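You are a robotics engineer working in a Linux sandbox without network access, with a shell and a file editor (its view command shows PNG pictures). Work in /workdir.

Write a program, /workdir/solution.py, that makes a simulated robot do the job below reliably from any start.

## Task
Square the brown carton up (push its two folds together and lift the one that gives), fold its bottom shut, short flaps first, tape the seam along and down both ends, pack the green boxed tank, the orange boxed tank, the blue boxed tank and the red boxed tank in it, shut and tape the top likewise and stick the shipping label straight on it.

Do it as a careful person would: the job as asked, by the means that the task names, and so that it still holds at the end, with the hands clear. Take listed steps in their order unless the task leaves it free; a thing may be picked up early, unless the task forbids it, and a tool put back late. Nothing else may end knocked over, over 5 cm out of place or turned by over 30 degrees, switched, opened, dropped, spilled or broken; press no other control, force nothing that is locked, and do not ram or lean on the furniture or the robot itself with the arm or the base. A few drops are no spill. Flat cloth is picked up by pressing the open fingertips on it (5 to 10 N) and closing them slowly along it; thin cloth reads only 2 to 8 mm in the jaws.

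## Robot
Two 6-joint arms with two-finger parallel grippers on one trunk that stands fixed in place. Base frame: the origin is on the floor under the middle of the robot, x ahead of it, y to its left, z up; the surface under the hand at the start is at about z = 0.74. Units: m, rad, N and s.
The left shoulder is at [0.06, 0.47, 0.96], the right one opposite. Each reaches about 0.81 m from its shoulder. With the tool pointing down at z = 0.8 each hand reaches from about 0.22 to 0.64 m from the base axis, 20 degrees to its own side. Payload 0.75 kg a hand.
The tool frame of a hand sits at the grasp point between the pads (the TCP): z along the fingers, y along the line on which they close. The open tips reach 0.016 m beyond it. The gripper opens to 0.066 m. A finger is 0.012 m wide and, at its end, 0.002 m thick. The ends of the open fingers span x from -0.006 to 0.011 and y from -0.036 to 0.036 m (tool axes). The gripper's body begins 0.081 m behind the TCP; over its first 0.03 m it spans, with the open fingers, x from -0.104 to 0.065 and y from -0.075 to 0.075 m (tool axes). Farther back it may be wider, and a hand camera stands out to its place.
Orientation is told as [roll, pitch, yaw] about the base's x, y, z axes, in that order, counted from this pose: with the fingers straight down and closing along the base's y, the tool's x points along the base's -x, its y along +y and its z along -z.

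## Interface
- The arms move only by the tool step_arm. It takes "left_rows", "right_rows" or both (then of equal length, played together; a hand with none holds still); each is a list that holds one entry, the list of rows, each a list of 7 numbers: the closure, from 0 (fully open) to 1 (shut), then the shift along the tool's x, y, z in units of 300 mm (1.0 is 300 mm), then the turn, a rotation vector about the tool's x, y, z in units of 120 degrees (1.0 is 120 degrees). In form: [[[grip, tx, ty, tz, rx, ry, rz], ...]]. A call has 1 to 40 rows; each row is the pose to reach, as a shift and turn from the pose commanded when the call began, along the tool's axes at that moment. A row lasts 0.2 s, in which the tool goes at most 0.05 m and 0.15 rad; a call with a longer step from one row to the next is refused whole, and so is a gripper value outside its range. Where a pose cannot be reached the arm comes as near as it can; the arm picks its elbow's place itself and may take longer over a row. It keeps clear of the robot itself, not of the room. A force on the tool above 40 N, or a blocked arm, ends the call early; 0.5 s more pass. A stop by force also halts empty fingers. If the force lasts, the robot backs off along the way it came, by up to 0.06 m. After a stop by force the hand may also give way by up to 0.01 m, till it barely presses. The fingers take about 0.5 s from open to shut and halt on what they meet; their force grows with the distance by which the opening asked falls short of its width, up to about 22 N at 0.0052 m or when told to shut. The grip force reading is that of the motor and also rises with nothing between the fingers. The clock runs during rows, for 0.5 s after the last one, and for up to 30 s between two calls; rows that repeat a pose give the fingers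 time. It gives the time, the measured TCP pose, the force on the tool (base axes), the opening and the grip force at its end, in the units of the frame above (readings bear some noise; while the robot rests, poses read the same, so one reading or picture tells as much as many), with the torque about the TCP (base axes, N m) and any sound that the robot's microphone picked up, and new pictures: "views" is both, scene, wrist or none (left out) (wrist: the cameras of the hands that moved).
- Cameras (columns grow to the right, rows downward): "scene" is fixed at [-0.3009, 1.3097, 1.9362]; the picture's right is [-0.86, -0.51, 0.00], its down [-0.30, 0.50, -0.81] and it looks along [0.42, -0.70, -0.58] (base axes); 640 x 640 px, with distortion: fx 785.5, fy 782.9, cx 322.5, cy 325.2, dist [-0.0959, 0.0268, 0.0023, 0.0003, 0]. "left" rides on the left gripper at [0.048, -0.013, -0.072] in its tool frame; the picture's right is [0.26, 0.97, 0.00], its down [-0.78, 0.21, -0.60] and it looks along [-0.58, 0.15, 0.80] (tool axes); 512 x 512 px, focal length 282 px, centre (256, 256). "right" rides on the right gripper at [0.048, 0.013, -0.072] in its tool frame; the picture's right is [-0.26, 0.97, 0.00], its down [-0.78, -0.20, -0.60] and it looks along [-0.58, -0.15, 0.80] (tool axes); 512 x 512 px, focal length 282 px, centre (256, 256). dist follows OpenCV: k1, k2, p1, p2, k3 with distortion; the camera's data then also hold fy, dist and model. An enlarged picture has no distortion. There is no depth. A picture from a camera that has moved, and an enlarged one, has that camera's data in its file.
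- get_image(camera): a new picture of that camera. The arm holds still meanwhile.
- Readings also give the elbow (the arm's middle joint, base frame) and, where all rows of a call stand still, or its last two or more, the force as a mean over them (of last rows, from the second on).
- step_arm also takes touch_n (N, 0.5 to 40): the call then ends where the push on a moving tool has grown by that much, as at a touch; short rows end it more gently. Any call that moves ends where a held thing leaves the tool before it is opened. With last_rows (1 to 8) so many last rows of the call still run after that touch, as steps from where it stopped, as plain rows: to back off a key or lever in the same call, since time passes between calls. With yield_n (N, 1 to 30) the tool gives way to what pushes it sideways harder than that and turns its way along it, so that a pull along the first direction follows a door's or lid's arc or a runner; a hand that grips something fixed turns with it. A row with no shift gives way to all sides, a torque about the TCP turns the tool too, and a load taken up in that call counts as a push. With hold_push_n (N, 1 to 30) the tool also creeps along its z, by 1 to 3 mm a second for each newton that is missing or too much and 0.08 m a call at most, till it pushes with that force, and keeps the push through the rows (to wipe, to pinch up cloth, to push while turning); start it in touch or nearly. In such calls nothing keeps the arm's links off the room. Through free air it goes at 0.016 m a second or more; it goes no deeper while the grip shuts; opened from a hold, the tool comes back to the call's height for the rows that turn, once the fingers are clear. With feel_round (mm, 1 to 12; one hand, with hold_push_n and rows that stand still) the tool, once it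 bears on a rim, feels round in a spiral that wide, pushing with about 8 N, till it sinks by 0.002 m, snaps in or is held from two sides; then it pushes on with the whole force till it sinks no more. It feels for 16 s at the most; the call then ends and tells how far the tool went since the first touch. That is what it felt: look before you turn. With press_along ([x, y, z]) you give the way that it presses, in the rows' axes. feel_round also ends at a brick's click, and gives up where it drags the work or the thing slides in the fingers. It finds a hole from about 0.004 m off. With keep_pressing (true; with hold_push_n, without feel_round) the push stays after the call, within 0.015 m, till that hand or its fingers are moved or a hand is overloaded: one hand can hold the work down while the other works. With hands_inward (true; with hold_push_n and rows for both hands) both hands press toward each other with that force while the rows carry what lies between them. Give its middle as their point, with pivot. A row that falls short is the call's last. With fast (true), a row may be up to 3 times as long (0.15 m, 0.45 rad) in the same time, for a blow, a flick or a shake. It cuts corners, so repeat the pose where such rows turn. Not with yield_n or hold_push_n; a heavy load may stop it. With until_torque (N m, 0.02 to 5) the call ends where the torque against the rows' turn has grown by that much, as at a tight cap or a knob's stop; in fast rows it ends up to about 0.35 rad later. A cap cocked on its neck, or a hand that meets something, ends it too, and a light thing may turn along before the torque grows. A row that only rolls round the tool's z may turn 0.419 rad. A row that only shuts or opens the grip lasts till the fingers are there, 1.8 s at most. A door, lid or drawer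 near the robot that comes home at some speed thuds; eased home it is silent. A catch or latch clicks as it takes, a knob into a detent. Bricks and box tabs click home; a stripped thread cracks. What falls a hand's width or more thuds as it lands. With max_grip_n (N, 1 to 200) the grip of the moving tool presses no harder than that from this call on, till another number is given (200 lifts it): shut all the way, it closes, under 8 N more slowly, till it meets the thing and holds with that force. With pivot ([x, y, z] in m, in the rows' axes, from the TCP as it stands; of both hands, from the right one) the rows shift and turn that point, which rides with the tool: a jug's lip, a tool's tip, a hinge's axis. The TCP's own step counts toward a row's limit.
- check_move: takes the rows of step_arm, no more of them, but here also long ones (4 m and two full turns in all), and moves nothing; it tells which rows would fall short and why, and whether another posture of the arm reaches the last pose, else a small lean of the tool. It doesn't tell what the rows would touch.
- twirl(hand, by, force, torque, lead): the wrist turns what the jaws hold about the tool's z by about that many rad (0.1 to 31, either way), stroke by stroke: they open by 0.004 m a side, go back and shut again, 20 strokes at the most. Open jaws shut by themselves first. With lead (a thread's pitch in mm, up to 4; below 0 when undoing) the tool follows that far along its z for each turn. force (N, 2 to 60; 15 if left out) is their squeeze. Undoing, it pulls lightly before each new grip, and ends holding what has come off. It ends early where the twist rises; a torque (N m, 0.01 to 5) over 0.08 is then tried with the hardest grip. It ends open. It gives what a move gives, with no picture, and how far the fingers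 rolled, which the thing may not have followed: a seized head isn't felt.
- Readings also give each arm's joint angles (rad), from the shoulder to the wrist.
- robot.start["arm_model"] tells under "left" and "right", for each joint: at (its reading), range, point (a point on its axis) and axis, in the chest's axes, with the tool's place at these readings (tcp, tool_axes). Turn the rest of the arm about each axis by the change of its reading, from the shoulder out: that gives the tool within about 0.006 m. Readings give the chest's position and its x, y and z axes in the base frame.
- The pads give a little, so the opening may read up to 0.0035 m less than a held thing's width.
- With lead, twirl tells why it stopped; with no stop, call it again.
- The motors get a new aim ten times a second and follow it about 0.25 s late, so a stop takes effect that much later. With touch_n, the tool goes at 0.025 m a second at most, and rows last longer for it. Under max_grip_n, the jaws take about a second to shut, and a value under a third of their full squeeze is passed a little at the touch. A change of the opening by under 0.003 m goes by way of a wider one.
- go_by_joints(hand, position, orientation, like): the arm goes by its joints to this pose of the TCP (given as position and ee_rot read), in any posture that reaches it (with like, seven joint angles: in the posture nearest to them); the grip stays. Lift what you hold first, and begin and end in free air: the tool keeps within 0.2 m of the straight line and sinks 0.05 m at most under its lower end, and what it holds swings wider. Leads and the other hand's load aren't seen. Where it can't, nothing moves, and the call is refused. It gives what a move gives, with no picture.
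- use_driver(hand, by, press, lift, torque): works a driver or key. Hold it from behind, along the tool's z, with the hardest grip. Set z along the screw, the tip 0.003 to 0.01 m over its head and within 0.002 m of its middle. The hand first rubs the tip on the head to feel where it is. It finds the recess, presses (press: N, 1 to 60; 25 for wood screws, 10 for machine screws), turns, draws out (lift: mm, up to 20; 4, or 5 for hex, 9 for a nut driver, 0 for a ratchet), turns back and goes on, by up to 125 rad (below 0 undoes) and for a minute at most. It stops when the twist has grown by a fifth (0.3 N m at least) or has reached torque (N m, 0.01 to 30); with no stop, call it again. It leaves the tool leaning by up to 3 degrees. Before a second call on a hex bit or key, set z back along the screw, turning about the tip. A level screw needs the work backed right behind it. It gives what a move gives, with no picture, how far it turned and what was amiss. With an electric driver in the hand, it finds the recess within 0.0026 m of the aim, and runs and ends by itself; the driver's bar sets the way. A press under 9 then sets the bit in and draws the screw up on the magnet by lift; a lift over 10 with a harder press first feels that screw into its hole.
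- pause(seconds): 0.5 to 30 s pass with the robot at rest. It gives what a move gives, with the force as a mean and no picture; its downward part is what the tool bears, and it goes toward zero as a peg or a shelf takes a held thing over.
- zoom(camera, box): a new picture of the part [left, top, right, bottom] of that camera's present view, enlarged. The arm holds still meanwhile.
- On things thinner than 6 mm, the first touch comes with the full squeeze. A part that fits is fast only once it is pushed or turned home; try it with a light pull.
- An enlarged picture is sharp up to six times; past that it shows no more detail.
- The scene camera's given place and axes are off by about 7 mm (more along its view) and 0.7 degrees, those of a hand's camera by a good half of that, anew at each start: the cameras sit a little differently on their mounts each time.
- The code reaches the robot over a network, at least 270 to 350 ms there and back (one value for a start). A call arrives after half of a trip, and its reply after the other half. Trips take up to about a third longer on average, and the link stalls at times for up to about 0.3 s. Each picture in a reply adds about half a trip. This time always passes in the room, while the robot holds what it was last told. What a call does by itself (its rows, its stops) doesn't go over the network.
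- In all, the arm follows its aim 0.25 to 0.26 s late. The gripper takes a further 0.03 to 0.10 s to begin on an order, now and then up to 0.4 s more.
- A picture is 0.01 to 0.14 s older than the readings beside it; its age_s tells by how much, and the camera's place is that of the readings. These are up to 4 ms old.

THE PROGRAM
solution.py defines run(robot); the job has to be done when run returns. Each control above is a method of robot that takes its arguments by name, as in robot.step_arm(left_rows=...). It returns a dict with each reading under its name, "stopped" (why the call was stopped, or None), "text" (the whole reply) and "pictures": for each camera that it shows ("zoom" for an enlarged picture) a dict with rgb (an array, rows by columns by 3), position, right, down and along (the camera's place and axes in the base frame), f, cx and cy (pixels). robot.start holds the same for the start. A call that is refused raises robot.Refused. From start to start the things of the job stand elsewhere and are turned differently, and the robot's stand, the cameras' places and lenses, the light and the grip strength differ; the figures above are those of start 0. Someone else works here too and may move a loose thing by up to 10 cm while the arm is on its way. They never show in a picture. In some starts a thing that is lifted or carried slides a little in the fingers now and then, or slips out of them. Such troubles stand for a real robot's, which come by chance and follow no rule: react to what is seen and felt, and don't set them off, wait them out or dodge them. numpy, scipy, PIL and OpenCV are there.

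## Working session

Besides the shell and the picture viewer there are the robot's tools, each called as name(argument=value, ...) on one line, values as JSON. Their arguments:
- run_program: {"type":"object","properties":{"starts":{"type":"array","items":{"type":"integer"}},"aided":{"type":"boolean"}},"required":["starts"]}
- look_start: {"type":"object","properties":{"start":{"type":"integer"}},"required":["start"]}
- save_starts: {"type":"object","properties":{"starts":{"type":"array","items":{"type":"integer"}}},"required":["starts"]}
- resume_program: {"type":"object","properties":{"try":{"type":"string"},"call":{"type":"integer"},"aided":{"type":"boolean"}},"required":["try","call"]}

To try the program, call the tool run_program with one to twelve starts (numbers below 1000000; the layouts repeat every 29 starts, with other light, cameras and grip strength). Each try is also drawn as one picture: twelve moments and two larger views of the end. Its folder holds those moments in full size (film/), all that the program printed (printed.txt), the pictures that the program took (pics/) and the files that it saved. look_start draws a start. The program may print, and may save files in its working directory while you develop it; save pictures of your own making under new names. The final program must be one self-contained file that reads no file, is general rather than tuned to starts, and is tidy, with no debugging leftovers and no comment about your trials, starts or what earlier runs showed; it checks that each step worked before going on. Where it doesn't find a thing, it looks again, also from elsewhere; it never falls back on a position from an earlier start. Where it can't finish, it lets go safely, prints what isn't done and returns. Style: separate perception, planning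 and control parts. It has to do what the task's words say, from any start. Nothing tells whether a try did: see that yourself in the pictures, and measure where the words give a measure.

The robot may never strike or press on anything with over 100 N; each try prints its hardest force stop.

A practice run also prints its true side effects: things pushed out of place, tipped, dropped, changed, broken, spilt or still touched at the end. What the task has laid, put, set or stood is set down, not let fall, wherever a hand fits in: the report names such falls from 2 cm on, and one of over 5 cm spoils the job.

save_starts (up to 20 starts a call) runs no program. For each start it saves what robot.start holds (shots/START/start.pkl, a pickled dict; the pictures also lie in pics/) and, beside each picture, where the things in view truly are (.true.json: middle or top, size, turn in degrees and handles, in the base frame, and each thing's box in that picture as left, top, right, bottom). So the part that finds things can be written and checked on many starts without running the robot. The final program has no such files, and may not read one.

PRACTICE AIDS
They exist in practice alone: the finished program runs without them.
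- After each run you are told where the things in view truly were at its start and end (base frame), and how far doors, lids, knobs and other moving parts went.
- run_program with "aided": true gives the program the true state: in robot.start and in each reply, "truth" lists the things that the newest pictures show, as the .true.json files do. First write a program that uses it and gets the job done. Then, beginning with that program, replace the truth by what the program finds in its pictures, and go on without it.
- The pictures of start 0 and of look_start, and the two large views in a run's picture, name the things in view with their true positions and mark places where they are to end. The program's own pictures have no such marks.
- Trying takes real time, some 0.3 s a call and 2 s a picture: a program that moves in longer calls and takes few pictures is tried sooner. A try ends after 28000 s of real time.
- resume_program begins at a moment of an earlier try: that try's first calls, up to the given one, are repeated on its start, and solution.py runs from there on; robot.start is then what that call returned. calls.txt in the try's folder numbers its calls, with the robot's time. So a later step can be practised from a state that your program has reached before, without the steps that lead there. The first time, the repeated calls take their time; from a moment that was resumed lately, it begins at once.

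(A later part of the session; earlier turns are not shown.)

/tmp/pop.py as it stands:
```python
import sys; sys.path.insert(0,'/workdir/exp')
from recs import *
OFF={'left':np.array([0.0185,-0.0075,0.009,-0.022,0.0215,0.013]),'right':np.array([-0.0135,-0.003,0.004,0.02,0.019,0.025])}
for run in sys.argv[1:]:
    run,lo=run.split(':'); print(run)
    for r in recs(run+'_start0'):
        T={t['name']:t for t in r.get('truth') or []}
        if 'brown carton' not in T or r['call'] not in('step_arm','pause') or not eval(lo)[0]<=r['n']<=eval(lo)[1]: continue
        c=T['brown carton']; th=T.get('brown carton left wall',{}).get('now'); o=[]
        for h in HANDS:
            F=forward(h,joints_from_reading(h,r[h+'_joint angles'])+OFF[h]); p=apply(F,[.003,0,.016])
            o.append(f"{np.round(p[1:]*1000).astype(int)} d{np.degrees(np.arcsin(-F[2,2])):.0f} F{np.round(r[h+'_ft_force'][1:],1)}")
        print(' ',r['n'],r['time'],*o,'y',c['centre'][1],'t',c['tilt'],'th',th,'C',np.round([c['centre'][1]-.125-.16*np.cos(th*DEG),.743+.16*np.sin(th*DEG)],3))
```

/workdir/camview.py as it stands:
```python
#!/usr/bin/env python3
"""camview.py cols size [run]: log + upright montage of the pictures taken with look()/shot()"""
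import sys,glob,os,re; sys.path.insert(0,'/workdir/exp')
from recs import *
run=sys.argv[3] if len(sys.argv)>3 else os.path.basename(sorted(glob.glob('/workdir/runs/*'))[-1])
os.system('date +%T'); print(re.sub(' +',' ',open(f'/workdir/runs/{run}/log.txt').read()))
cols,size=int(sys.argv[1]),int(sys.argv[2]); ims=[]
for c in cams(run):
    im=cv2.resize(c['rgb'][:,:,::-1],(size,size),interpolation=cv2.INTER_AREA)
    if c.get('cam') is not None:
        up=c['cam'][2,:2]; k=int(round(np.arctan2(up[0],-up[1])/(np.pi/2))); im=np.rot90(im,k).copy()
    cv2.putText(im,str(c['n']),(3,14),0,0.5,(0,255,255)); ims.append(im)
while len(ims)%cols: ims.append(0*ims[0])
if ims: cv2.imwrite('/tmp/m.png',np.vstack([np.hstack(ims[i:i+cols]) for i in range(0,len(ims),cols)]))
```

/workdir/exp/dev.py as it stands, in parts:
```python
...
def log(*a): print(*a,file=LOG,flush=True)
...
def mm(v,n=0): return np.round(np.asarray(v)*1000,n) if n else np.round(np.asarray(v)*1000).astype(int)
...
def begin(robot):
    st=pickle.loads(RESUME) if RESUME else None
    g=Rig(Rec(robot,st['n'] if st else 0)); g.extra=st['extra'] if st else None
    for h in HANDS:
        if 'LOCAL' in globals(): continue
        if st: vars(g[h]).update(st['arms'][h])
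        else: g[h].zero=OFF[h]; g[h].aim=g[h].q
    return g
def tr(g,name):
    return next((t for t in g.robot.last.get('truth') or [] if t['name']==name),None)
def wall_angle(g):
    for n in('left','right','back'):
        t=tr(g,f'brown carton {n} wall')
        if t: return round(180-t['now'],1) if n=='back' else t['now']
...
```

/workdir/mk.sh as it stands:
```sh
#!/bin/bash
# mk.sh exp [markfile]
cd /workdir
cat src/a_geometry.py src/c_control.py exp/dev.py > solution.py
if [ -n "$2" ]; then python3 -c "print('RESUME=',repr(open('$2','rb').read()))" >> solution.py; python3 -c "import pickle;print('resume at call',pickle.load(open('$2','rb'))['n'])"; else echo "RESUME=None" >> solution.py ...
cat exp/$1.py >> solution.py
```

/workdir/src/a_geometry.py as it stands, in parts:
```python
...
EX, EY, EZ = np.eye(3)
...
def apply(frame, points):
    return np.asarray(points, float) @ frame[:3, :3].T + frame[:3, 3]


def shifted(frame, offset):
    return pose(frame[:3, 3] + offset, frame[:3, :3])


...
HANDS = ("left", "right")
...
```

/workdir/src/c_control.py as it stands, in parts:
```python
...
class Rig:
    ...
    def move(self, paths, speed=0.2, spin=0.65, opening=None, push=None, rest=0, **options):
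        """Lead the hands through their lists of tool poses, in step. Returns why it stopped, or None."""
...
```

```bash
cd /workdir && sed -i "s/.get('now'); o=\[\]/.get('now') or 180-T.get('brown carton back wall',{}).get('now',180); o=[]/" /tmp/pop.py; python3 /tmp/pop.py 016:0,99 017:0,99 018:0,99 024:7,10| sed 's/  */ /g'
```

```text
016
 12 21.2 [410 951] d71 F[ 0. -3.3] [-160 854] d72 F[ 0.4 -1.8] y 0.112 t 0 th 7.199999999999989 C [-0.172 0.763]
 13 24.0 [411 952] d72 F[ 0. -2.2] [-16 893] d64 F[-5.1 0. ] y 0.112 t 0 th 7.2 C [-0.172 0.763]
 14 26.8 [411 952] d72 F[ 0.4 -1.5] [-89 868] d65 F[ 5. -1.7] y 0.112 t 0 th 7.2 C [-0.172 0.763]
 15 29.7 [411 953] d72 F[-0.2 -1. ] [-139 816] d65 F[0.8 1. ] y 0.112 t 0 th 7.199999999999989 C [-0.172 0.763]
017
 12 20.8 [213 744] d72 F[ 1.3 -1.5] [-94 899] d73 F[-7.5 0.1] y 0.076 t 1 th 76.9 C [-0.085 0.899]
 13 23.3 [411 947] d71 F[ 0. -3.6] [-90 899] d73 F[-5.2 -0.1] y 0.151 t 11 th 16.3 C [-0.128 0.788]
 14 25.6 [412 949] d71 F[ 0.5 -2.3] [ 21 900] d72 F[-9.1 -1.8] y 0.151 t 11 th 16.3 C [-0.128 0.788]
 15 27.4 [412 949] d71 F[ 0.3 -2.1] [-19 888] d73 F[ 7.1 -0.3] y 0.151 t 11 th 16.3 C [-0.128 0.788]
 16 29.3 [412 950] d71 F[ 0.3 -2.4] [-54 873] d73 F[ 7. -0.5] y 0.151 t 11 th 16.3 C [-0.128 0.788]
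 17 33.1 [412 950] d71 F[ 1.2 -1.1] [-55 874] d73 F[ 5.7 -0.8] y 0.151 t 11 th 16.3 C [-0.128 0.788]
 18 34.6 [412 950] d71 F[-0.8 -1.6] [-120 788] d72 F[0.5 1.2] y 0.151 t 11 th 16.3 C [-0.128 0.788]
 19 38.8 [412 951] d71 F[ 0.6 -1.5] [ 54 888] d72 F[-2.3 0.6] y 0.151 t 11 th 16.3 C [-0.128 0.788]
 20 39.8 [412 951] d71 F[-0.4 -1.5] [ 55 890] d72 F[ 0.3 -0.7] y 0.151 t 11 th 16.3 C [-0.128 0.788]
 21 41.7 [412 952] d71 F[-0.3 -1.2] [ 16 880] d72 F[9.9 0.2] y 0.151 t 11 th 16.3 C [-0.128 0.788]
 22 43.6 [412 952] d71 F[ 0.2 -2.1] [-20 867] d72 F[7.7 0.3] y 0.151 t 11 th 16.3 C [-0.128 0.788]
 23 47.4 [412 953] d71 F[-0.5 -1. ] [-21 866] d73 F[ 7.7 -0.6] y 0.151 t 11 th 16.3 C [-0.128 0.788]
 24 49.2 [412 953] d71 F[ 0. -0.8] [-98 774] d72 F[0.7 2.3] y 0.151 t 11 th 16.30000000000001 C [-0.128 0.788]
 25 52.9 [412 953] d71 F[ 0.5 -0.6] [ 57 888] d72 F[-3.5 0. ] y 0.151 t 11 th 16.3 C [-0.128 0.788]
 26 55.4 [412 953] d71 F[ 0.3 -0.7] [ 42 907] d72 F[ 0.9 -2.4] y 0.151 t 11 th 16.3 C [-0.128 0.788]
 27 57.2 [412 953] d71 F[-0.5 -1. ] [ 18 915] d72 F[9.5 0.8] y 0.151 t 11 th 16.3 C [-0.128 0.788]
 28 59.1 [412 954] d71 F[-0.4 -0.7] [-21 913] d72 F[8.7 0.7] y 0.151 t 11 th 16.3 C [-0.128 0.788]
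 29 62.9 [412 954] d71 F[ 0.1 -0.9] [-21 912] d72 F[7.1 0.3] y 0.151 t 11 th 16.3 C [-0.128 0.788]
 30 64.5 [412 954] d71 F[-0.6 -0.5] [-137 805] d72 F[ 4.1 -2.1] y 0.151 t 11 th 16.3 C [-0.128 0.788]
 31 69.5 [412 954] d71 F[-0.5 0.1] [ 71 868] d71 F[-0.1 1.6] y 0.151 t 11 th 16.3 C [-0.128 0.788]
 32 72.4 [412 954] d71 F[ 0.3 -1. ] [ 57 886] d72 F[ 0.6 -2.3] y 0.151 t 11 th 16.3 C [-0.128 0.788]
 33 74.8 [412 954] d71 F[ 0.2 -0.3] [ 41 903] d72 F[ 0.9 -3.6] y 0.151 t 11 th 16.3 C [-0.128 0.788]
 34 75.8 [412 954] d71 F[ 0.5 -0.5] [ 41 906] d72 F[ 1.5 -2.6] y 0.151 t 11 th 16.3 C [-0.128 0.788]
 35 79.6 [412 954] d71 F[-0.1 0.1] [ 41 907] d72 F[ 0.9 -2.3] y 0.151 t 11 th 16.3 C [-0.128 0.788]
 36 90.4 [412 954] d71 F[-0.1 -0.7] [ 42 911] d71 F[ 0.9 -2.3] y 0.151 t 11 th 16.3 C [-0.128 0.788]
018
 12 21.9 [209 786] d48 F[ 0.7 -0.9] [-55 893] d72 F[-6.9 0.2] y 0.077 t 11 th 101.4 C [-0.016 0.9 ]
 14 27.0 [209 786] d48 F[ 0.6 -0.1] [-19 910] d60 F[-4.8 0.2] y 0.075 t 10 th 101.4 C [-0.018 0.9 ]
 15 28.5 [209 786] d48 F[0.9 0.7] [-17 902] d75 F[-7.4 -1. ] y 0.067 t 0 th 94.9 C [-0.044 0.902]
 16 30.6 [234 787] d47 F[-1.9 -2.6] [-18 901] d76 F[-7. -2.] y 0.104 t 1 th 79.7 C [-0.05 0.9 ]
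 17 33.1 [438 985] d47 F[ 0.1 -3.1] [-18 901] d76 F[-7.3 0. ] y 0.115 t 0 th 76.2 C [-0.048 0.898]
 19 36.9 [438 987] d47 F[-0.2 -3. ] [ 67 897] d73 F[-4.8 12.1] y 0.176 t 0 th 85.4 C [0.038 0.902]
 20 39.4 [438 987] d47 F[-0.6 -1.9] [ 60 898] d76 F[ 0.8 -2.8] y 0.176 t 0 th 81.8 C [0.028 0.901]
 21 42.2 [438 988] d47 F[-0.6 -1.7] [ 34 948] d75 F[10.9 2.4] y 0.176 t 0 th 44.1 C [-0.064 0.854]
024
 7 11.1 [209 741] d72 F[21.8 12.6] [-216 742] d74 F[-24.2 5.4] y 0.075 t 0 th 2.0 C [-0.21 0.749]
 8 12.5 [209 741] d72 F[21.9 13.1] [-215 761] d74 F[-20.9 -3.8] y 0.075 t 3 th 2.0 C [-0.21 0.749]
 9 13.9 [210 742] d72 F[14.5 14.9] [-213 782] d74 F[-14.8 -2.8] y 0.076 t 6 th 2.0 C [-0.209 0.749]
 10 15.5 [210 742] d72 F[ 9.5 14.2] [-210 812] d74 F[-14.3 -2.7] y 0.077 t 10 th 2.0 C [-0.208 0.749]
```

```bash
cd /workdir && cat > exp/pop2.py <<'E'
def run(robot):
    g=begin(robot); u=EY
    def st(t): c=tr(g,'brown carton'); log(g.robot.n,t,'th',wall_angle(g),'z',c['centre'][2],c['tilt'],*[f"{mm(apply(g[h].tool,[.003,0,.016]),1)[1:]} F{g[h].force[1:]}" for h in HANDS])
    st('start'); R0=g['right'].goal; L0=shifted(g['left'].goal,[0,0,-.001])
    g.move({'left':L0,'right':R0},push={'left':-3*u,'right':3*u}); st(3)
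    g.move({'right':shifted(R0,[0,0.002,.015])},speed=.02); st('up')
    for f in (4.5,6,7.5,9,11,13,15,18):
        g.move({h:g[h].goal for h in HANDS},push={'left':-f*u,'right':f*u},rest=2); st(f)
        if wall_angle(g)>10: break
    for f in (9,6,4,2,0):
        g.move({h:g[h].goal for h in HANDS},push={'left':-f*u,'right':f*u},rest=2); st(f)
    g.move({'right':shifted(g['right'].goal,[0,-0.008,0])},speed=.01); st('off')
E
./mk.sh pop2
```

```text
(no output)
```

resume_program(try="015_start0", call=7, aided=true)

```text
start 0: the program ran to its end; ended at 32 s after 13 calls; force stops 0; side effects: order carton left is still touched; picture: runs/027_start0/film.png
truly, at the start (base frame, m): brown carton middle [0.44, 0.07, 0.742], turned -90.0 degrees; boxed tank middle [0.35, 0.275, 0.761], turned 3.0 degrees; brown carton inside top [0.395, 0.07, 0.823], turned -90.0 degrees; boxed tank middle [0.32, 0.394, 0.761], turned 75.0 degrees; boxed tank middle [0.482, 0.33, 0.761], turned 173.0 degrees; boxed tank middle [0.459, 0.461, 0.761], turned 29.0 degrees; shipping label middle [0.555, -0.45, 0.815], turned -90.0 degrees; brown carton back bottom flap middle [0.349, -0.09, 0.751], turned to 0.0 degrees (shut 90.0, open 0.0); brown carton front bottom flap middle [0.349, 0.07, 0.742], turned to 0.0 degrees (shut 90.0, open 0.0); brown carton left bottom flap middle [0.353, 0.115, 0.748], turned to 0.0 degrees (shut 90.0, open 0.0); brown carton back wall middle [0.44, -0.09, 0.751], turned to 178.0 degrees (shut 90.0, open 0.0); brown carton left wall middle [0.44, 0.115, 0.748], turned to 2.0 degrees (shut 90.0, open 0.0); brown carton back top flap middle [0.531, -0.09, 0.751], turned to 0.0 degrees (shut 90.0, open 0.0); brown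 carton front top flap middle [0.531, 0.07, 0.742], turned to 0.0 degrees (shut 90.0, open 0.0); brown carton left top flap middle [0.527, 0.115, 0.748], turned to 0.0 degrees (shut 90.0, open 0.0); spray mask middle [0.375, 0.62, 0.754], turned -89.0 degrees
truly, at the end (base frame, m): brown carton middle [0.449, 0.077, 0.742], turned -91.0 degrees; boxed tank middle [0.35, 0.275, 0.761], turned 3.0 degrees; brown carton inside top [0.405, 0.077, 0.823], turned -91.0 degrees; boxed tank middle [0.32, 0.394, 0.761], turned 75.0 degrees; boxed tank middle [0.482, 0.33, 0.761], turned 173.0 degrees; boxed tank middle [0.459, 0.461, 0.761], turned 29.0 degrees; shipping label middle [0.555, -0.45, 0.815], turned -90.0 degrees; brown carton left wall middle [0.45, 0.122, 0.748], turned to 2.0 degrees (shut 90.0, open 0.0); brown carton right wall middle [0.447, -0.128, 0.745], turned to 2.0 degrees (shut 90.0, open 0.0); red tape gun middle [0.458, -0.32, 0.769], turned 1.0 degrees; brown carton left bottom flap middle [0.362, 0.123, 0.748], turned to -0.1 degrees (shut 90.0, open 0.0); brown carton right top flap middle [0.534, -0.129, 0.745], turned to -0.0 degrees (shut 90.0, open 0.0); brown carton left top flap middle [0.537, 0.121, 0.748], turned to 0.0 degrees (shut 90.0, open 0.0); brown carton right bottom flap middle [0.359, -0.127, 0.745], turned to 0.2 degrees (shut 90.0, open 0.0); brown carton back wall middle [0.447, -0.083, 0.751], turned to 178.0 degrees (shut 90.0, open 0.0); brown carton front bottom flap middle [0.358, 0.078, 0.742], turned to 0.4 degrees (shut 90.0, open 0.0)
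truly, parts that move: brown carton back bottom flap turns from 90 (shut) to 0 (open) degrees: 0 at the start, 0 to 0 on the way, 0 at the end; brown carton front bottom flap turns from 90 (shut) to 0 (open) degrees: 0 at the start, 0 to 1 on the way, 0.4 at the end; brown carton left bottom flap turns from 90 (shut) to 0 (open) degrees: 0 at the start, -0.1 to 0 on the way, -0.1 at the end; brown carton back wall turns from 90 (shut) to 0 (open) degrees: 178 at the start, 163.6 to 178 on the way, 178 at the end; brown carton left wall turns from 90 (shut) to 0 (open) degrees: 2 at the start, 2 to 16.4 on the way, 2 at the end; brown carton back top flap turns from 90 (shut) to 0 (open) degrees: 0 at the start, 0 to 0 on the way, 0 at the end; brown carton front top flap turns from 90 (shut) to 0 (open) degrees: 0 at the start, 0 to 0.1 on the way, 0.1 at the end; brown carton left top flap turns from 90 (shut) to 0 (open) degrees: 0 at the start, 0 to 0 on the way, 0 at the end
```

```bash
cd /workdir && ./camview.py 3 420 | cut -c1-170
```

```text
00:14:02
0 start th 5.3 z 0.745 1 [211.9 741.9] F[2.2 1.3] [-214.3 761.5] F[-1.3 1.9]
1 3 th 5.2 z 0.745 1 [211.1 742.4] F[ 5.7 -0.6] [-214.3 760.7] F[-5.4 -0.9]
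2 up th 5.2 z 0.75 4 [212.6 742.1] F[ 6.1 -0.4] [-211.7 777.5] F[-6.4 -3.3]
3 4.5 th 5.2 z 0.751 4 [212.1 742.6] F[ 7. -0.4] [-211.3 779.3] F[-7.2 -3.2]
4 6 th 5.2 z 0.751 4 [212.1 743. ] F[ 8.1 -0.1] [-211.5 779. ] F[-9.2 -4.1]
5 7.5 th 5.2 z 0.751 4 [212.3 743. ] F[10.9 -0.5] [-210.9 780.5] F[-8.8 -1.8]
6 9 th 5.2 z 0.752 4 [212.3 743. ] F[13.3 -1.6] [-210.4 780.5] F[-11.8 -2.1]
7 11 th 16.3 z 0.743 1 [211.6 743.6] F[13.4 -0.3] [-208.5 781.6] F[-12.4 -1.2]
8 9 th 16.4 z 0.743 1 [212.3 743. ] F[11.9 -1.5] [-208.2 782.5] F[-10.2 -2.2]
9 6 th 16.4 z 0.743 1 [212.6 742.9] F[ 9.5 -1.7] [-207.9 782.7] F[-6.6 -2.3]
10 4 th 15.6 z 0.743 1 [212.7 743.2] F[ 6.4 -1.7] [-208. 783.] F[-4.9 -1.7]
11 2 th 15.0 z 0.744 1 [212. 743.5] F[ 4.5 -0.9] [-208.9 783. ] F[-3.4 -2. ]
12 0 th 10.5 z 0.748 3 [213.1 744.5] F[ 4.2 -0.8] [-209.2 783. ] F[-1.3 -1.8]
13 off th 2.0 z 0.742 0 [211.6 744.4] F[ 1.6 -1. ] [-215.8 779.9] F[ 3.3 -2. ]
```

```bash
cd /workdir && ls && ls exp src sim runs && cat src/a_geometry.py
```

```text
camview.py
dry.py
exp
last.sh
loc.py
mk.sh
mont.py
pics
runs
shots
show_truth.py
sim
solution.py
src
start0
viz.py
exp:
calib.py
ctl0.py
dev.py
dyn.py
fitcal.py
fitdyn.py
fitk.py
fitkin.py
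g1.py
gun1.py
gun2.py
gun3.py
pop1.py
pop2.py
recs.py
shape.py
sq1.py
sq2.py
sq3.py
sq4.py
sq5.py
sq6.py
sq7.py
sq8.py
t1.py
v1.py
v2.py
v3.py
w1.py

runs:
002_start1
003_start0
004_start2
004_start4
004_start6
005_start0
006_start0
007_start5
007_start8
008_start0
008_start7
009_start0
010_start0
011_start0
012_start0
013_start0
014_start0
015_start0
016_start0
017_start0
018_start0
019_start0
020_start0
021_start0
022_start0
023_start0
024_start0
025_start0
026_start0
027_start0

sim:
layouts.json
mklayouts.py
replica.py

src:
a_geometry.py
c_control.py
import cv2
import numpy as np
from scipy.optimize import least_squares
from scipy.spatial.transform import Rotation

# ======================================================================
# Geometry
# ======================================================================

EX, EY, EZ = np.eye(3)
DEG = np.pi / 180


def unit(v):
    v = np.asarray(v, float)
    return v / np.linalg.norm(v)


def turn(vector):
    """Rotation matrix of a rotation vector."""
    return cv2.Rodrigues(np.asarray(vector, float))[0]


def turn_vector(matrix):
    return Rotation.from_matrix(matrix).as_rotvec()


def pose(position=(0, 0, 0), rotation=None):
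    out = np.eye(4)
    out[:3, 3] = position
    if rotation is not None:
        out[:3, :3] = rotation
    return out


def inverse(frame):
    return pose(-frame[:3, :3].T @ frame[:3, 3], frame[:3, :3].T)


def apply(frame, points):
    return np.asarray(points, float) @ frame[:3, :3].T + frame[:3, 3]


def shifted(frame, offset):
    return pose(frame[:3, 3] + offset, frame[:3, :3])


def about(point, vector):
    """The motion that turns by a rotation vector about a point."""
    point, rotation = np.asarray(point, float), turn(vector)
    return pose(point - rotation @ point, rotation)


def axes(z, x=None, y=None):
    """Rotation with the given z axis, and its x or y axis as near as may be to the given one."""
    z = unit(z)
    if x is None:
        x = np.cross(y, z)
    x = unit(np.asarray(x, float) - z * (z @ x))
    return np.c_[x, np.cross(z, x), z]


def blend(a, b, share):
    step = turn_vector(a[:3, :3].T @ b[:3, :3])
    return pose(a[:3, 3] + share * (b[:3, 3] - a[:3, 3]), a[:3, :3] @ turn(share * step))


def apart(a, b):
    """Distance and angle between two poses."""
    return (np.linalg.norm(a[:3, 3] - b[:3, 3]),
            np.linalg.norm(turn_vector(a[:3, :3].T @ b[:3, :3])))


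def wrap(angle, period=2 * np.pi):
    return (angle + period / 2) % period - period / 2


def heading(azimuth, dip=0.0):
    """Unit vector with this azimuth that points `dip` below the horizon."""
    return np.array([np.cos(azimuth) * np.cos(dip), np.sin(azimuth) * np.cos(dip), -np.sin(dip)])


# ======================================================================
# Arm kinematics
# ======================================================================

HANDS = ("left", "right")
SHOULDER = {"left": np.array([0.06, 0.47, 0.96]), "right": np.array([0.06, -0.47, 0.96])}
UPPER_ARM, ELBOW_BEND, FOREARM, HAND_LENGTH = 0.30585, 0.19596, 0.3, 0.1997
JOINT_LOW = np.array([-3.054, -1.815, 0.2, -3.054, -1.832, -3.054])
JOINT_HIGH = np.array([3.054, 1.221, 3.106, 3.054, 2.199, 3.054])
JOINT_SIGN = {"left": np.array([-1, 1, 1, -1, 1, -1]), "right": np.ones(6)}
JOINT_AXIS = (EZ, EY, EY, EZ, EY, EZ)
LINK = (np.zeros(3), UPPER_ARM * np.array([np.sin(ELBOW_BEND), 0, np.cos(ELBOW_BEND)]),
        FOREARM * EZ, np.zeros(3), np.zeros(3), HAND_LENGTH * EZ)


def joints_from_reading(hand, angles):
    return np.delete(np.asarray(angles, float), 2) * JOINT_SIGN[hand]


def joints_to_reading(hand, q):
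    return np.insert(q * JOINT_SIGN[hand], 2, 0.0).tolist()


def link_frames(hand, q):
    """Frames of the six links, each at its joint, and that of the tool."""
    position, rotation, frames = SHOULDER[hand], np.eye(3), []
    for angle, axis, link in zip(q, JOINT_AXIS, LINK):
        rotation = rotation @ turn(axis * angle)
        frames.append(pose(position, rotation))
        position = position + rotation @ link
    return frames + [pose(position, rotation)]


def forward(hand, q):
    return link_frames(hand, q)[-1]


def postures(hand, tool):
    """Both wrist postures for a tool pose, and the reach that is left over (below 0: too far)."""
    wrist = tool[:3, 3] - HAND_LENGTH * tool[:3, 2] - SHOULDER[hand]
    distance = np.linalg.norm(wrist)
    bend = np.arccos(np.clip((distance ** 2 - UPPER_ARM ** 2 - FOREARM ** 2) / (2 * UPPER_ARM * FOREARM), -1, 1))
    lean = np.arctan2(np.hypot(wrist[0], wrist[1]), wrist[2])
    lean -= np.arctan2(FOREARM * np.sin(bend), UPPER_ARM + FOREARM * np.cos(bend))
    arm = [np.arctan2(wrist[1], wrist[0]), lean - ELBOW_BEND, bend + ELBOW_BEND]
    r = (turn(EZ * arm[0]) @ turn(EY * (arm[1] + arm[2]))).T @ tool[:3, :3]
    roll, pitch, spin = np.arctan2(r[1, 2], r[0, 2]), np.arccos(np.clip(r[2, 2], -1, 1)), np.arctan2(r[2, 1], -r[2, 0])
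    both = [np.array(arm + [roll, pitch, spin]), np.array(arm + [wrap(roll + np.pi), -pitch, wrap(spin + np.pi)])]
    return both, UPPER_ARM + FOREARM - distance


def nearest_posture(hand, tool, near):
    """Joint angles for a tool pose that continue from `near`; they may lie out of range."""
    both, spare = postures(hand, tool)
    both = [near + wrap(q - near) for q in both]
    return min(both, key=lambda q: np.abs(q - near).sum()), spare


def joint_room(q):
    return min((q - JOINT_LOW).min(), (JOINT_HIGH - q).min())


TOOL_DOWN = np.diag([-1.0, 1.0, -1.0])


def rotation_from_reading(rpy):
    return Rotation.from_euler("xyz", rpy).as_matrix() @ TOOL_DOWN


def rotation_to_reading(rotation):
    return Rotation.from_matrix(rotation @ TOOL_DOWN).as_euler("xyz").tolist()
```

```bash
cd /workdir && cat src/c_control.py && cat exp/dev.py && cat mk.sh
```

```text
# ======================================================================
# Control: the arms
# ======================================================================

CAMERA_MOUNT = {"left": pose([0.0485, -0.013, -0.0725], turn([-0.5437, -0.418, 1.265])),
                "right": pose([0.0482, 0.013, -0.072], turn([-0.4476, -0.5825, 1.76]))}
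STIFFNESS = np.array([62, 240, 210, 78, 37, 12.0])               # N m / rad
SAG_STIFFNESS = np.array([43, 380, 330, 60, 150, 30])            # the same, against the arm's own weight
FRICTION_PLAY = np.array([0.003, 0.011, 0.009, 0.001, 0.0, 0.003])  # rad by which friction holds a joint back
LINK_MASSES = ((1, 0.79, (0.02, 0, 0.2)), (2, 0.73, (0, 0, 0.186)), (5, 0.72, (-0.008, 0, 0.1)))
ROW_TIME, ROW_SHIFT, ROW_TURN, CALL_ROWS = 0.2, 0.0495, 0.148, 40
FULL_OPENING = 0.066


def joint_torques(frames, point, force, last=5):
    """Joint torques caused by a force at a point of link `last`."""
    torques = np.zeros(6)
    for j in range(last + 1):
        torques[j] = np.cross(point - frames[j][:3, 3], force) @ (frames[j][:3, :3] @ JOINT_AXIS[j])
    return torques


class Arm:
    """One arm: what it reads, where it truly is, and what to command to get it somewhere."""

    def __init__(self, hand, reply):
        self.hand = hand
        self.zero = np.zeros(6)             # true minus read joint angles
        self.mount = CAMERA_MOUNT[hand]
        self.play = FRICTION_PLAY.copy()
        self.side = np.zeros(6)             # the way each joint moved last
        self.trim = np.zeros(6)             # learnt correction of the command
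        self.load = (0.0, np.zeros(3))      # mass held and its centre in the tool frame
        self.push = np.zeros(3)             # force that the tool is to exert
        self.opening = FULL_OPENING
        self.read(reply)
        self.aim = self.q.copy()
        self.command = forward(hand, self.reading)

    def read(self, reply):
        self.reading = joints_from_reading(self.hand, reply[self.hand + "_joint angles"])
        self.width = reply[self.hand + "_width"]
        self.force = np.array(reply[self.hand + "_ft_force"])

    @property
    def q(self):
        return self.reading + self.zero

    @property
    def tool(self):
        return forward(self.hand, self.q)

    @property
    def goal(self):
        return forward(self.hand, self.aim)

    def command_for(self, q, side, push):
        frames = link_frames(self.hand, q)
        own = sum(joint_torques(frames, apply(frames[link], centre), -9.81 * mass * EZ, link)
                  for link, mass, centre in LINK_MASSES)
        outer = joint_torques(frames, apply(frames[-1], self.load[1]), 9.81 * self.load[0] * EZ)
        outer += joint_torques(frames, frames[-1][:3, 3], push)
        return forward(self.hand, q - self.zero - own / SAG_STIFFNESS + outer / STIFFNESS + side * self.play + self.trim)

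    def rows_for(self, tools, pushes):
        """(joint aim, friction side, command) for each wanted tool pose."""
        q, side, rows = self.aim, self.side, []
        for tool, push in zip(tools, pushes):
            after, _ = nearest_posture(self.hand, tool, q)
            side = np.clip(side + (after - q) / 0.002, -1, 1)
            q = after
            rows.append((q, side, self.command_for(q, side, push)))
        return rows


class Rig:
    """Both arms and the cameras."""

    def __init__(self, robot):
        self.robot = robot
        self.arms = {hand: Arm(hand, robot.start) for hand in HANDS}

    def __getitem__(self, hand):
        return self.arms[hand]

    def take(self, reply):
        for arm in self.arms.values():
            arm.read(reply)
        return reply

    def jump(self, hand, tool, like=None):
        """Go by the joints; afterwards the commanded pose is known exactly."""
        arm = self[hand]
        q = postures(hand, tool)[0][0] if like is None else nearest_posture(hand, tool, like)[0]
        arm.trim, arm.push = np.zeros(6), np.zeros(3)
        side = np.clip(arm.side + (q - arm.aim) / 0.002, -1, 1)
        command = arm.command_for(q, side, arm.push)
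        self.take(self.robot.go_by_joints(hand=hand, position=command[:3, 3].tolist(),
                                          orientation=rotation_to_reading(command[:3, :3]),
                                          like=joints_to_reading(hand, q)))
        arm.aim, arm.side, arm.command = q, side, command

    def move(self, paths, speed=0.2, spin=0.65, opening=None, push=None, rest=0, **options):
        """Lead the hands through their lists of tool poses, in step. Returns why it stopped, or None."""
        paths = {hand: [path] if isinstance(path, np.ndarray) else list(path) for hand, path in paths.items()}
        for hand, width in (opening or {}).items():
            self[hand].opening = width
            paths.setdefault(hand, [self[hand].goal] * max(map(len, paths.values()), default=1))
        tools = sample_paths({hand: [self[hand].goal] + path for hand, path in paths.items()}, speed, spin)
        rows = {}
        for hand, path in tools.items():
            arm = self[hand]
            wanted = np.asarray((push or {}).get(hand, arm.push), float)
            rows[hand] = arm.rows_for(path, [wanted] * len(path))
            rows[hand] += rows[hand][-1:] * rest
            arm.push = wanted
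        return self.play(self.split(rows), options)

    def split(self, rows):
        """Cut rows that are longer than the robot takes."""
        out = {hand: [] for hand in rows}
        last = {hand: self[hand].command for hand in rows}
        for step in zip(*rows.values()):
            step = dict(zip(rows, step))
            gaps = np.array([apart(last[hand], row[2]) for hand, row in step.items()])
            parts = int((gaps / [ROW_SHIFT, ROW_TURN]).max()) + 1
            for hand, (q, side, command) in step.items():
                out[hand] += [(q, side, blend(last[hand], command, (k + 1) / parts)) for k in range(parts)]
                last[hand] = command
        return out

    def play(self, rows, options):
        for first in range(0, len(next(iter(rows.values()))), CALL_ROWS):
            part = {hand: all_rows[first:first + CALL_ROWS] for hand, all_rows in rows.items()}
            arguments = {}
            for hand, some in part.items():
                back, closure = inverse(self[hand].command), float(1 - self[hand].opening / FULL_OPENING)
                steps = [back @ command for _, _, command in some]
                arguments[hand + "_rows"] = [[[closure, *(step[:3, 3] / 0.3).tolist(),
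                                               *(turn_vector(step[:3, :3]) / (120 * DEG)).tolist()] for step in steps]]
            stopped = self.take(self.robot.step_arm(**arguments, **options))["stopped"]
            for hand, some in part.items():
                arm = self[hand]
                if stopped:
                    arm.command = command_after_stop(arm, [row[2] for row in some], stopped)
                    arm.aim, arm.side, arm.push = arm.q, some[-1][1], np.zeros(3)
                else:
                    arm.aim, arm.side, arm.command = some[-1]
            if stopped:
                return stopped
        return None

    def settle(self, *hands, within=0.0012, tries=3):
        """In free air, bring the hands onto their goals by the readings."""
        for _ in range(tries):
            off = [hand for hand in hands if apart(self[hand].tool, self[hand].goal)[0] > within]
            if not off:
                return
            for arm in map(self.arms.get, off):
                short = arm.aim - arm.q
                arm.trim = arm.trim + short
                arm.side = np.where(np.abs(short) > 0.002, np.sign(short), arm.side)
            self.move({hand: self[hand].goal for hand in off})


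def sample_paths(paths, speed, spin):
    """One pose a row for each hand, at an even pace along paths with equally many corners."""
    times = [0.0]
    for k in range(1, len(next(iter(paths.values())))):
        gaps = np.array([apart(path[k - 1], path[k]) for path in paths.values()])
        times.append(times[-1] + (gaps / [speed, spin]).max() + 1e-6)
    count = int(np.ceil(times[-1] / ROW_TIME))
    places = np.interp(np.linspace(0, times[-1], count + 1)[1:], times, np.arange(len(times)))
    legs = np.minimum(places.astype(int), len(times) - 2)
    return {hand: [blend(path[k], path[k + 1], place - k) for k, place in zip(legs, places)]
            for hand, path in paths.items()}


def command_after_stop(arm, commands, why):
    """Where the robot has put the commanded pose after a call that ended early."""
    here = forward(arm.hand, arm.reading)
    if "row's line" not in why:
        return here
    corners = [arm.command] + commands
    line = [blend(a, b, share) for a, b in zip(corners, corners[1:]) for share in np.linspace(0, 1, 11)]
    return min(line, key=lambda command: np.linalg.norm(command[:3, 3] - here[:3, 3]))

# ---------------- development harness ----------------
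import pickle,time,traceback
np.set_printoptions(precision=4,suppress=True,linewidth=200)
LOG=open('log.txt','w')
def log(*a): print(*a,file=LOG,flush=True)
OFF={'left':np.array([0.0185,-0.0075,0.009,-0.022,0.0215,0.013]),'right':np.array([-0.0135,-0.003,0.004,0.02,0.019,0.025])}
SCENE={'position': np.array([-0.3009,  1.3097,  1.9362]), 'right': np.array([-0.8591, -0.5118,  0.    ]), 'down': np.array([-0.2992,  0.5022, -0.8113]), 'along': np.array([ 0.4152, -0.697 , -0.5846]), 'f': 785.5, 'cx': 322.5, 'cy': 325.2,'rgb':np.zeros((640,1))}
def aim(az,dip,roll=0): return axes(heading(az*DEG,dip*DEG),x=heading(az*DEG,(dip+90)*DEG))@turn(EZ*roll*DEG)
def at_pt(P,R,pt=(0.003,0,0.016)): return pose(np.asarray(P)-R@np.asarray(pt),R)
def mm(v,n=0): return np.round(np.asarray(v)*1000,n) if n else np.round(np.asarray(v)*1000).astype(int)
def truth_line(T):
    def one(t):
        n=t['name'].replace('brown carton','').replace('bottom flap','b').replace('top flap','t').replace(' wall','w').replace('front ','F').replace('back ','B').replace('left ','L').replace('right ','R').strip()
        return n+' '+(str(t['now']) if 'now' in t else f"{mm(t['centre'])} y{t.get('yaw')} t{t.get('tilt')}")
    return '|'.join(one(t) for t in sorted(T or [],key=lambda t:t['name']) if (t['name'].startswith('brown') or 'tape' in t['name'] or 'label' in t['name']) and 'inside' not in t['name'])
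class Rec:
    def __init__(s,robot,n=0):
        s._r=robot; s.start=robot.start; s.Refused=robot.Refused; s.n=n; s.f=open('rec.pkl','wb'); s.last=robot.start; s.rig=None; s.time=0
    def __getattr__(s,name):
        def call(**k):
            s.n+=1
            r=getattr(s._r,name)(**k); s.last=r; s.time=r.get('time',s.time)
            d={a:b for a,b in r.items() if a!='pictures'}; d.update(n=s.n,call=name,args=k,wall=time.time(),pics={c:{a:b for a,b in p.items() if a!='rgb'} for c,p in (r.get('pictures') or {}).items()})
            pickle.dump(d,s.f); s.f.flush()
            if r.get('stopped'): log('  STOP',s.n,r['stopped'][:110])
            for l in r.get('text','').split('\n'):
                if any(w in l for w in('sound','heard','microph')): log('  HEARD',s.n,l)
            return r
        return call
def say(g,*hs,tag=''):
    log(g.robot.n,g.robot.time,tag,*[f"{h[0]} tip {mm(apply(g[h].tool,[0.003,0,0.016]))} err {mm((g[h].tool-g[h].goal)[:3,3],1)} F {g[h].force.round(0)} w {g[h].width}" for h in hs])
def state(g): log('     ',truth_line(g.robot.last.get('truth')))
def zoomat(g,cam,p,P,size):
    d=np.array(P)-p['position']; z=d@p['along']
    c=np.array([p['cx']+p['f']*(d@p['right'])/z,p['cy']+p['f']*(d@p['down'])/z]); h=size/2*p['f']/z
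    W=p['rgb'].shape[0]; h=int(min(h,W/2-1)); c=np.clip(c,h,W-h).astype(int).tolist()
    return g.robot.zoom(camera=cam,box=[c[0]-h,c[1]-h,c[0]+h,c[1]+h])['pictures']['zoom']
def shot(g,P=(0.44,0,0.82),size=0.55):
    p=zoomat(g,'scene',SCENE,P,size); state(g); pickle.dump(dict(n=g.robot.n,rgb=p['rgb']),CAMS); CAMS.flush()
def mark(g,name,extra=None):
    log('MARK',name,g.robot.n)
    pickle.dump(dict(n=g.robot.n,arms={h:vars(a) for h,a in g.arms.items()},extra=extra),open(f'mark_{name}.pkl','wb'))
def begin(robot):
    st=pickle.loads(RESUME) if RESUME else None
    g=Rig(Rec(robot,st['n'] if st else 0)); g.extra=st['extra'] if st else None
    for h in HANDS:
        if 'LOCAL' in globals(): continue
        if st: vars(g[h]).update(st['arms'][h])
        else: g[h].zero=OFF[h]; g[h].aim=g[h].q
    return g
def tr(g,name):
    return next((t for t in g.robot.last.get('truth') or [] if t['name']==name),None)
def wall_angle(g):
    for n in('left','right','back'):
        t=tr(g,f'brown carton {n} wall')
        if t: return round(180-t['now'],1) if n=='back' else t['now']
MOUNTFIX={'left':[.0025,-.008,-.0035,0,.0045,.004],'right':[.0027,-.002,.005,.004,-.001,0]}
def view_pose(h,target,az,dip,dist,xaz,px=(0,-0.4)):
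    """tool pose whose camera sees target along (az,dip) at normalised pixel px; tool z leans toward azimuth xaz"""
    m=CAMERA_MOUNT[h]; ray=unit(m[:3,:3]@[px[0],px[1],1]); d=heading(az*DEG,dip*DEG)
    R=axes(d,x=heading(xaz*DEG,0)*-1 if dip>60 else -EZ)@axes(ray,x=EX).T
    return pose(np.asarray(target)-dist*d-R@m[:3,3],R)
CAMS=open('cams.pkl','wb')
def look(g,h,zoom=None):
    p=g.robot.get_image(camera=h)['pictures'][h] if zoom is None else g.robot.zoom(camera=h,box=list(zoom))['pictures']['zoom']
    f=MOUNTFIX[h]; pickle.dump(dict(n=g.robot.n,cam=g[h].tool@CAMERA_MOUNT[h]@pose(f[:3],turn(f[3:])),tool=g[h].tool,**{k:p[k] for k in('rgb','f','cx','cy')}),CAMS); CAMS.flush()
    return p
ROLLER=np.array([0.141,-0.05,0.0]); ROLL=np.array([0.031,0.009,0.0])
def ring(c,r,zs): return [c+[r*np.cos(a),r*np.sin(a),z] for a in np.arange(0,6.28,0.3) for z in zs]
GUNPTS=np.array(ring(ROLLER,0.012,(-0.029,0.027))+ring(ROLL,0.0535,(-0.026,0.025))+[[-0.041,y,-0.029] for y in(-0.034,0.021)])
def gun_rot(az,psi):
    """travel azimuth az, handle psi above the travel direction"""
    t=heading(az*DEG); x=-(np.cos(psi*DEG)*t+np.sin(psi*DEG)*EZ); return axes(np.cross(EZ,t),x=x)
def gun_line(g,G=None):
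    t=tr(g,'red tape gun')
    if not t: return 'gun ?'
    s=f"gun {mm(t['centre'])} y{t['yaw']} t{t['tilt']}"
    if G is not None:
        I=inverse(g['right'].tool@G); s+=f" off c{mm(apply(I,t['centre']))} h{mm(apply(I,t['handles'][0])-[-0.0935,-0.018,0])}"
    return s
def zoom_on(g,h,P,half=45):
    d=apply(inverse(g[h].tool@CAMERA_MOUNT[h]),P); c=np.clip(256+282*d[:2]/d[2],half,512-half).astype(int).tolist(); look(g,h,[c[0]-half,c[1]-half,c[0]+half,c[1]+half])
def pts(g,tag='',hs=HANDS):
    c=tr(g,'brown carton') or {}; f=lambda n:(lambda t:'-' if t is None else f"{t['now']:.0f}")(tr(g,f'brown carton {n} flap'))
    log(g.robot.n,f'{g.robot.time:.0f}s',tag,'th',wall_angle(g),'FLBR',' | '.join(' '.join(f(f'{w} {e}') for w in('front','left','back','right')) for e in('bottom','top')),mm(c.get('centre',[0])),c.get('yaw'),c.get('tilt'),*[f"{h[0]}{mm(apply(g[h].tool,[.003,0,.016]))} F{g[h].force.round().astype(int)}" for h in hs])
#!/bin/bash
# mk.sh exp [markfile]
cd /workdir
cat src/a_geometry.py src/c_control.py exp/dev.py > solution.py
if [ -n "$2" ]; then python3 -c "print('RESUME=',repr(open('$2','rb').read()))" >> solution.py; python3 -c "import pickle;print('resume at call',pickle.load(open('$2','rb'))['n'])"; else echo "RESUME=None" >> solution.py; fi
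cat exp/$1.py >> solution.py
```

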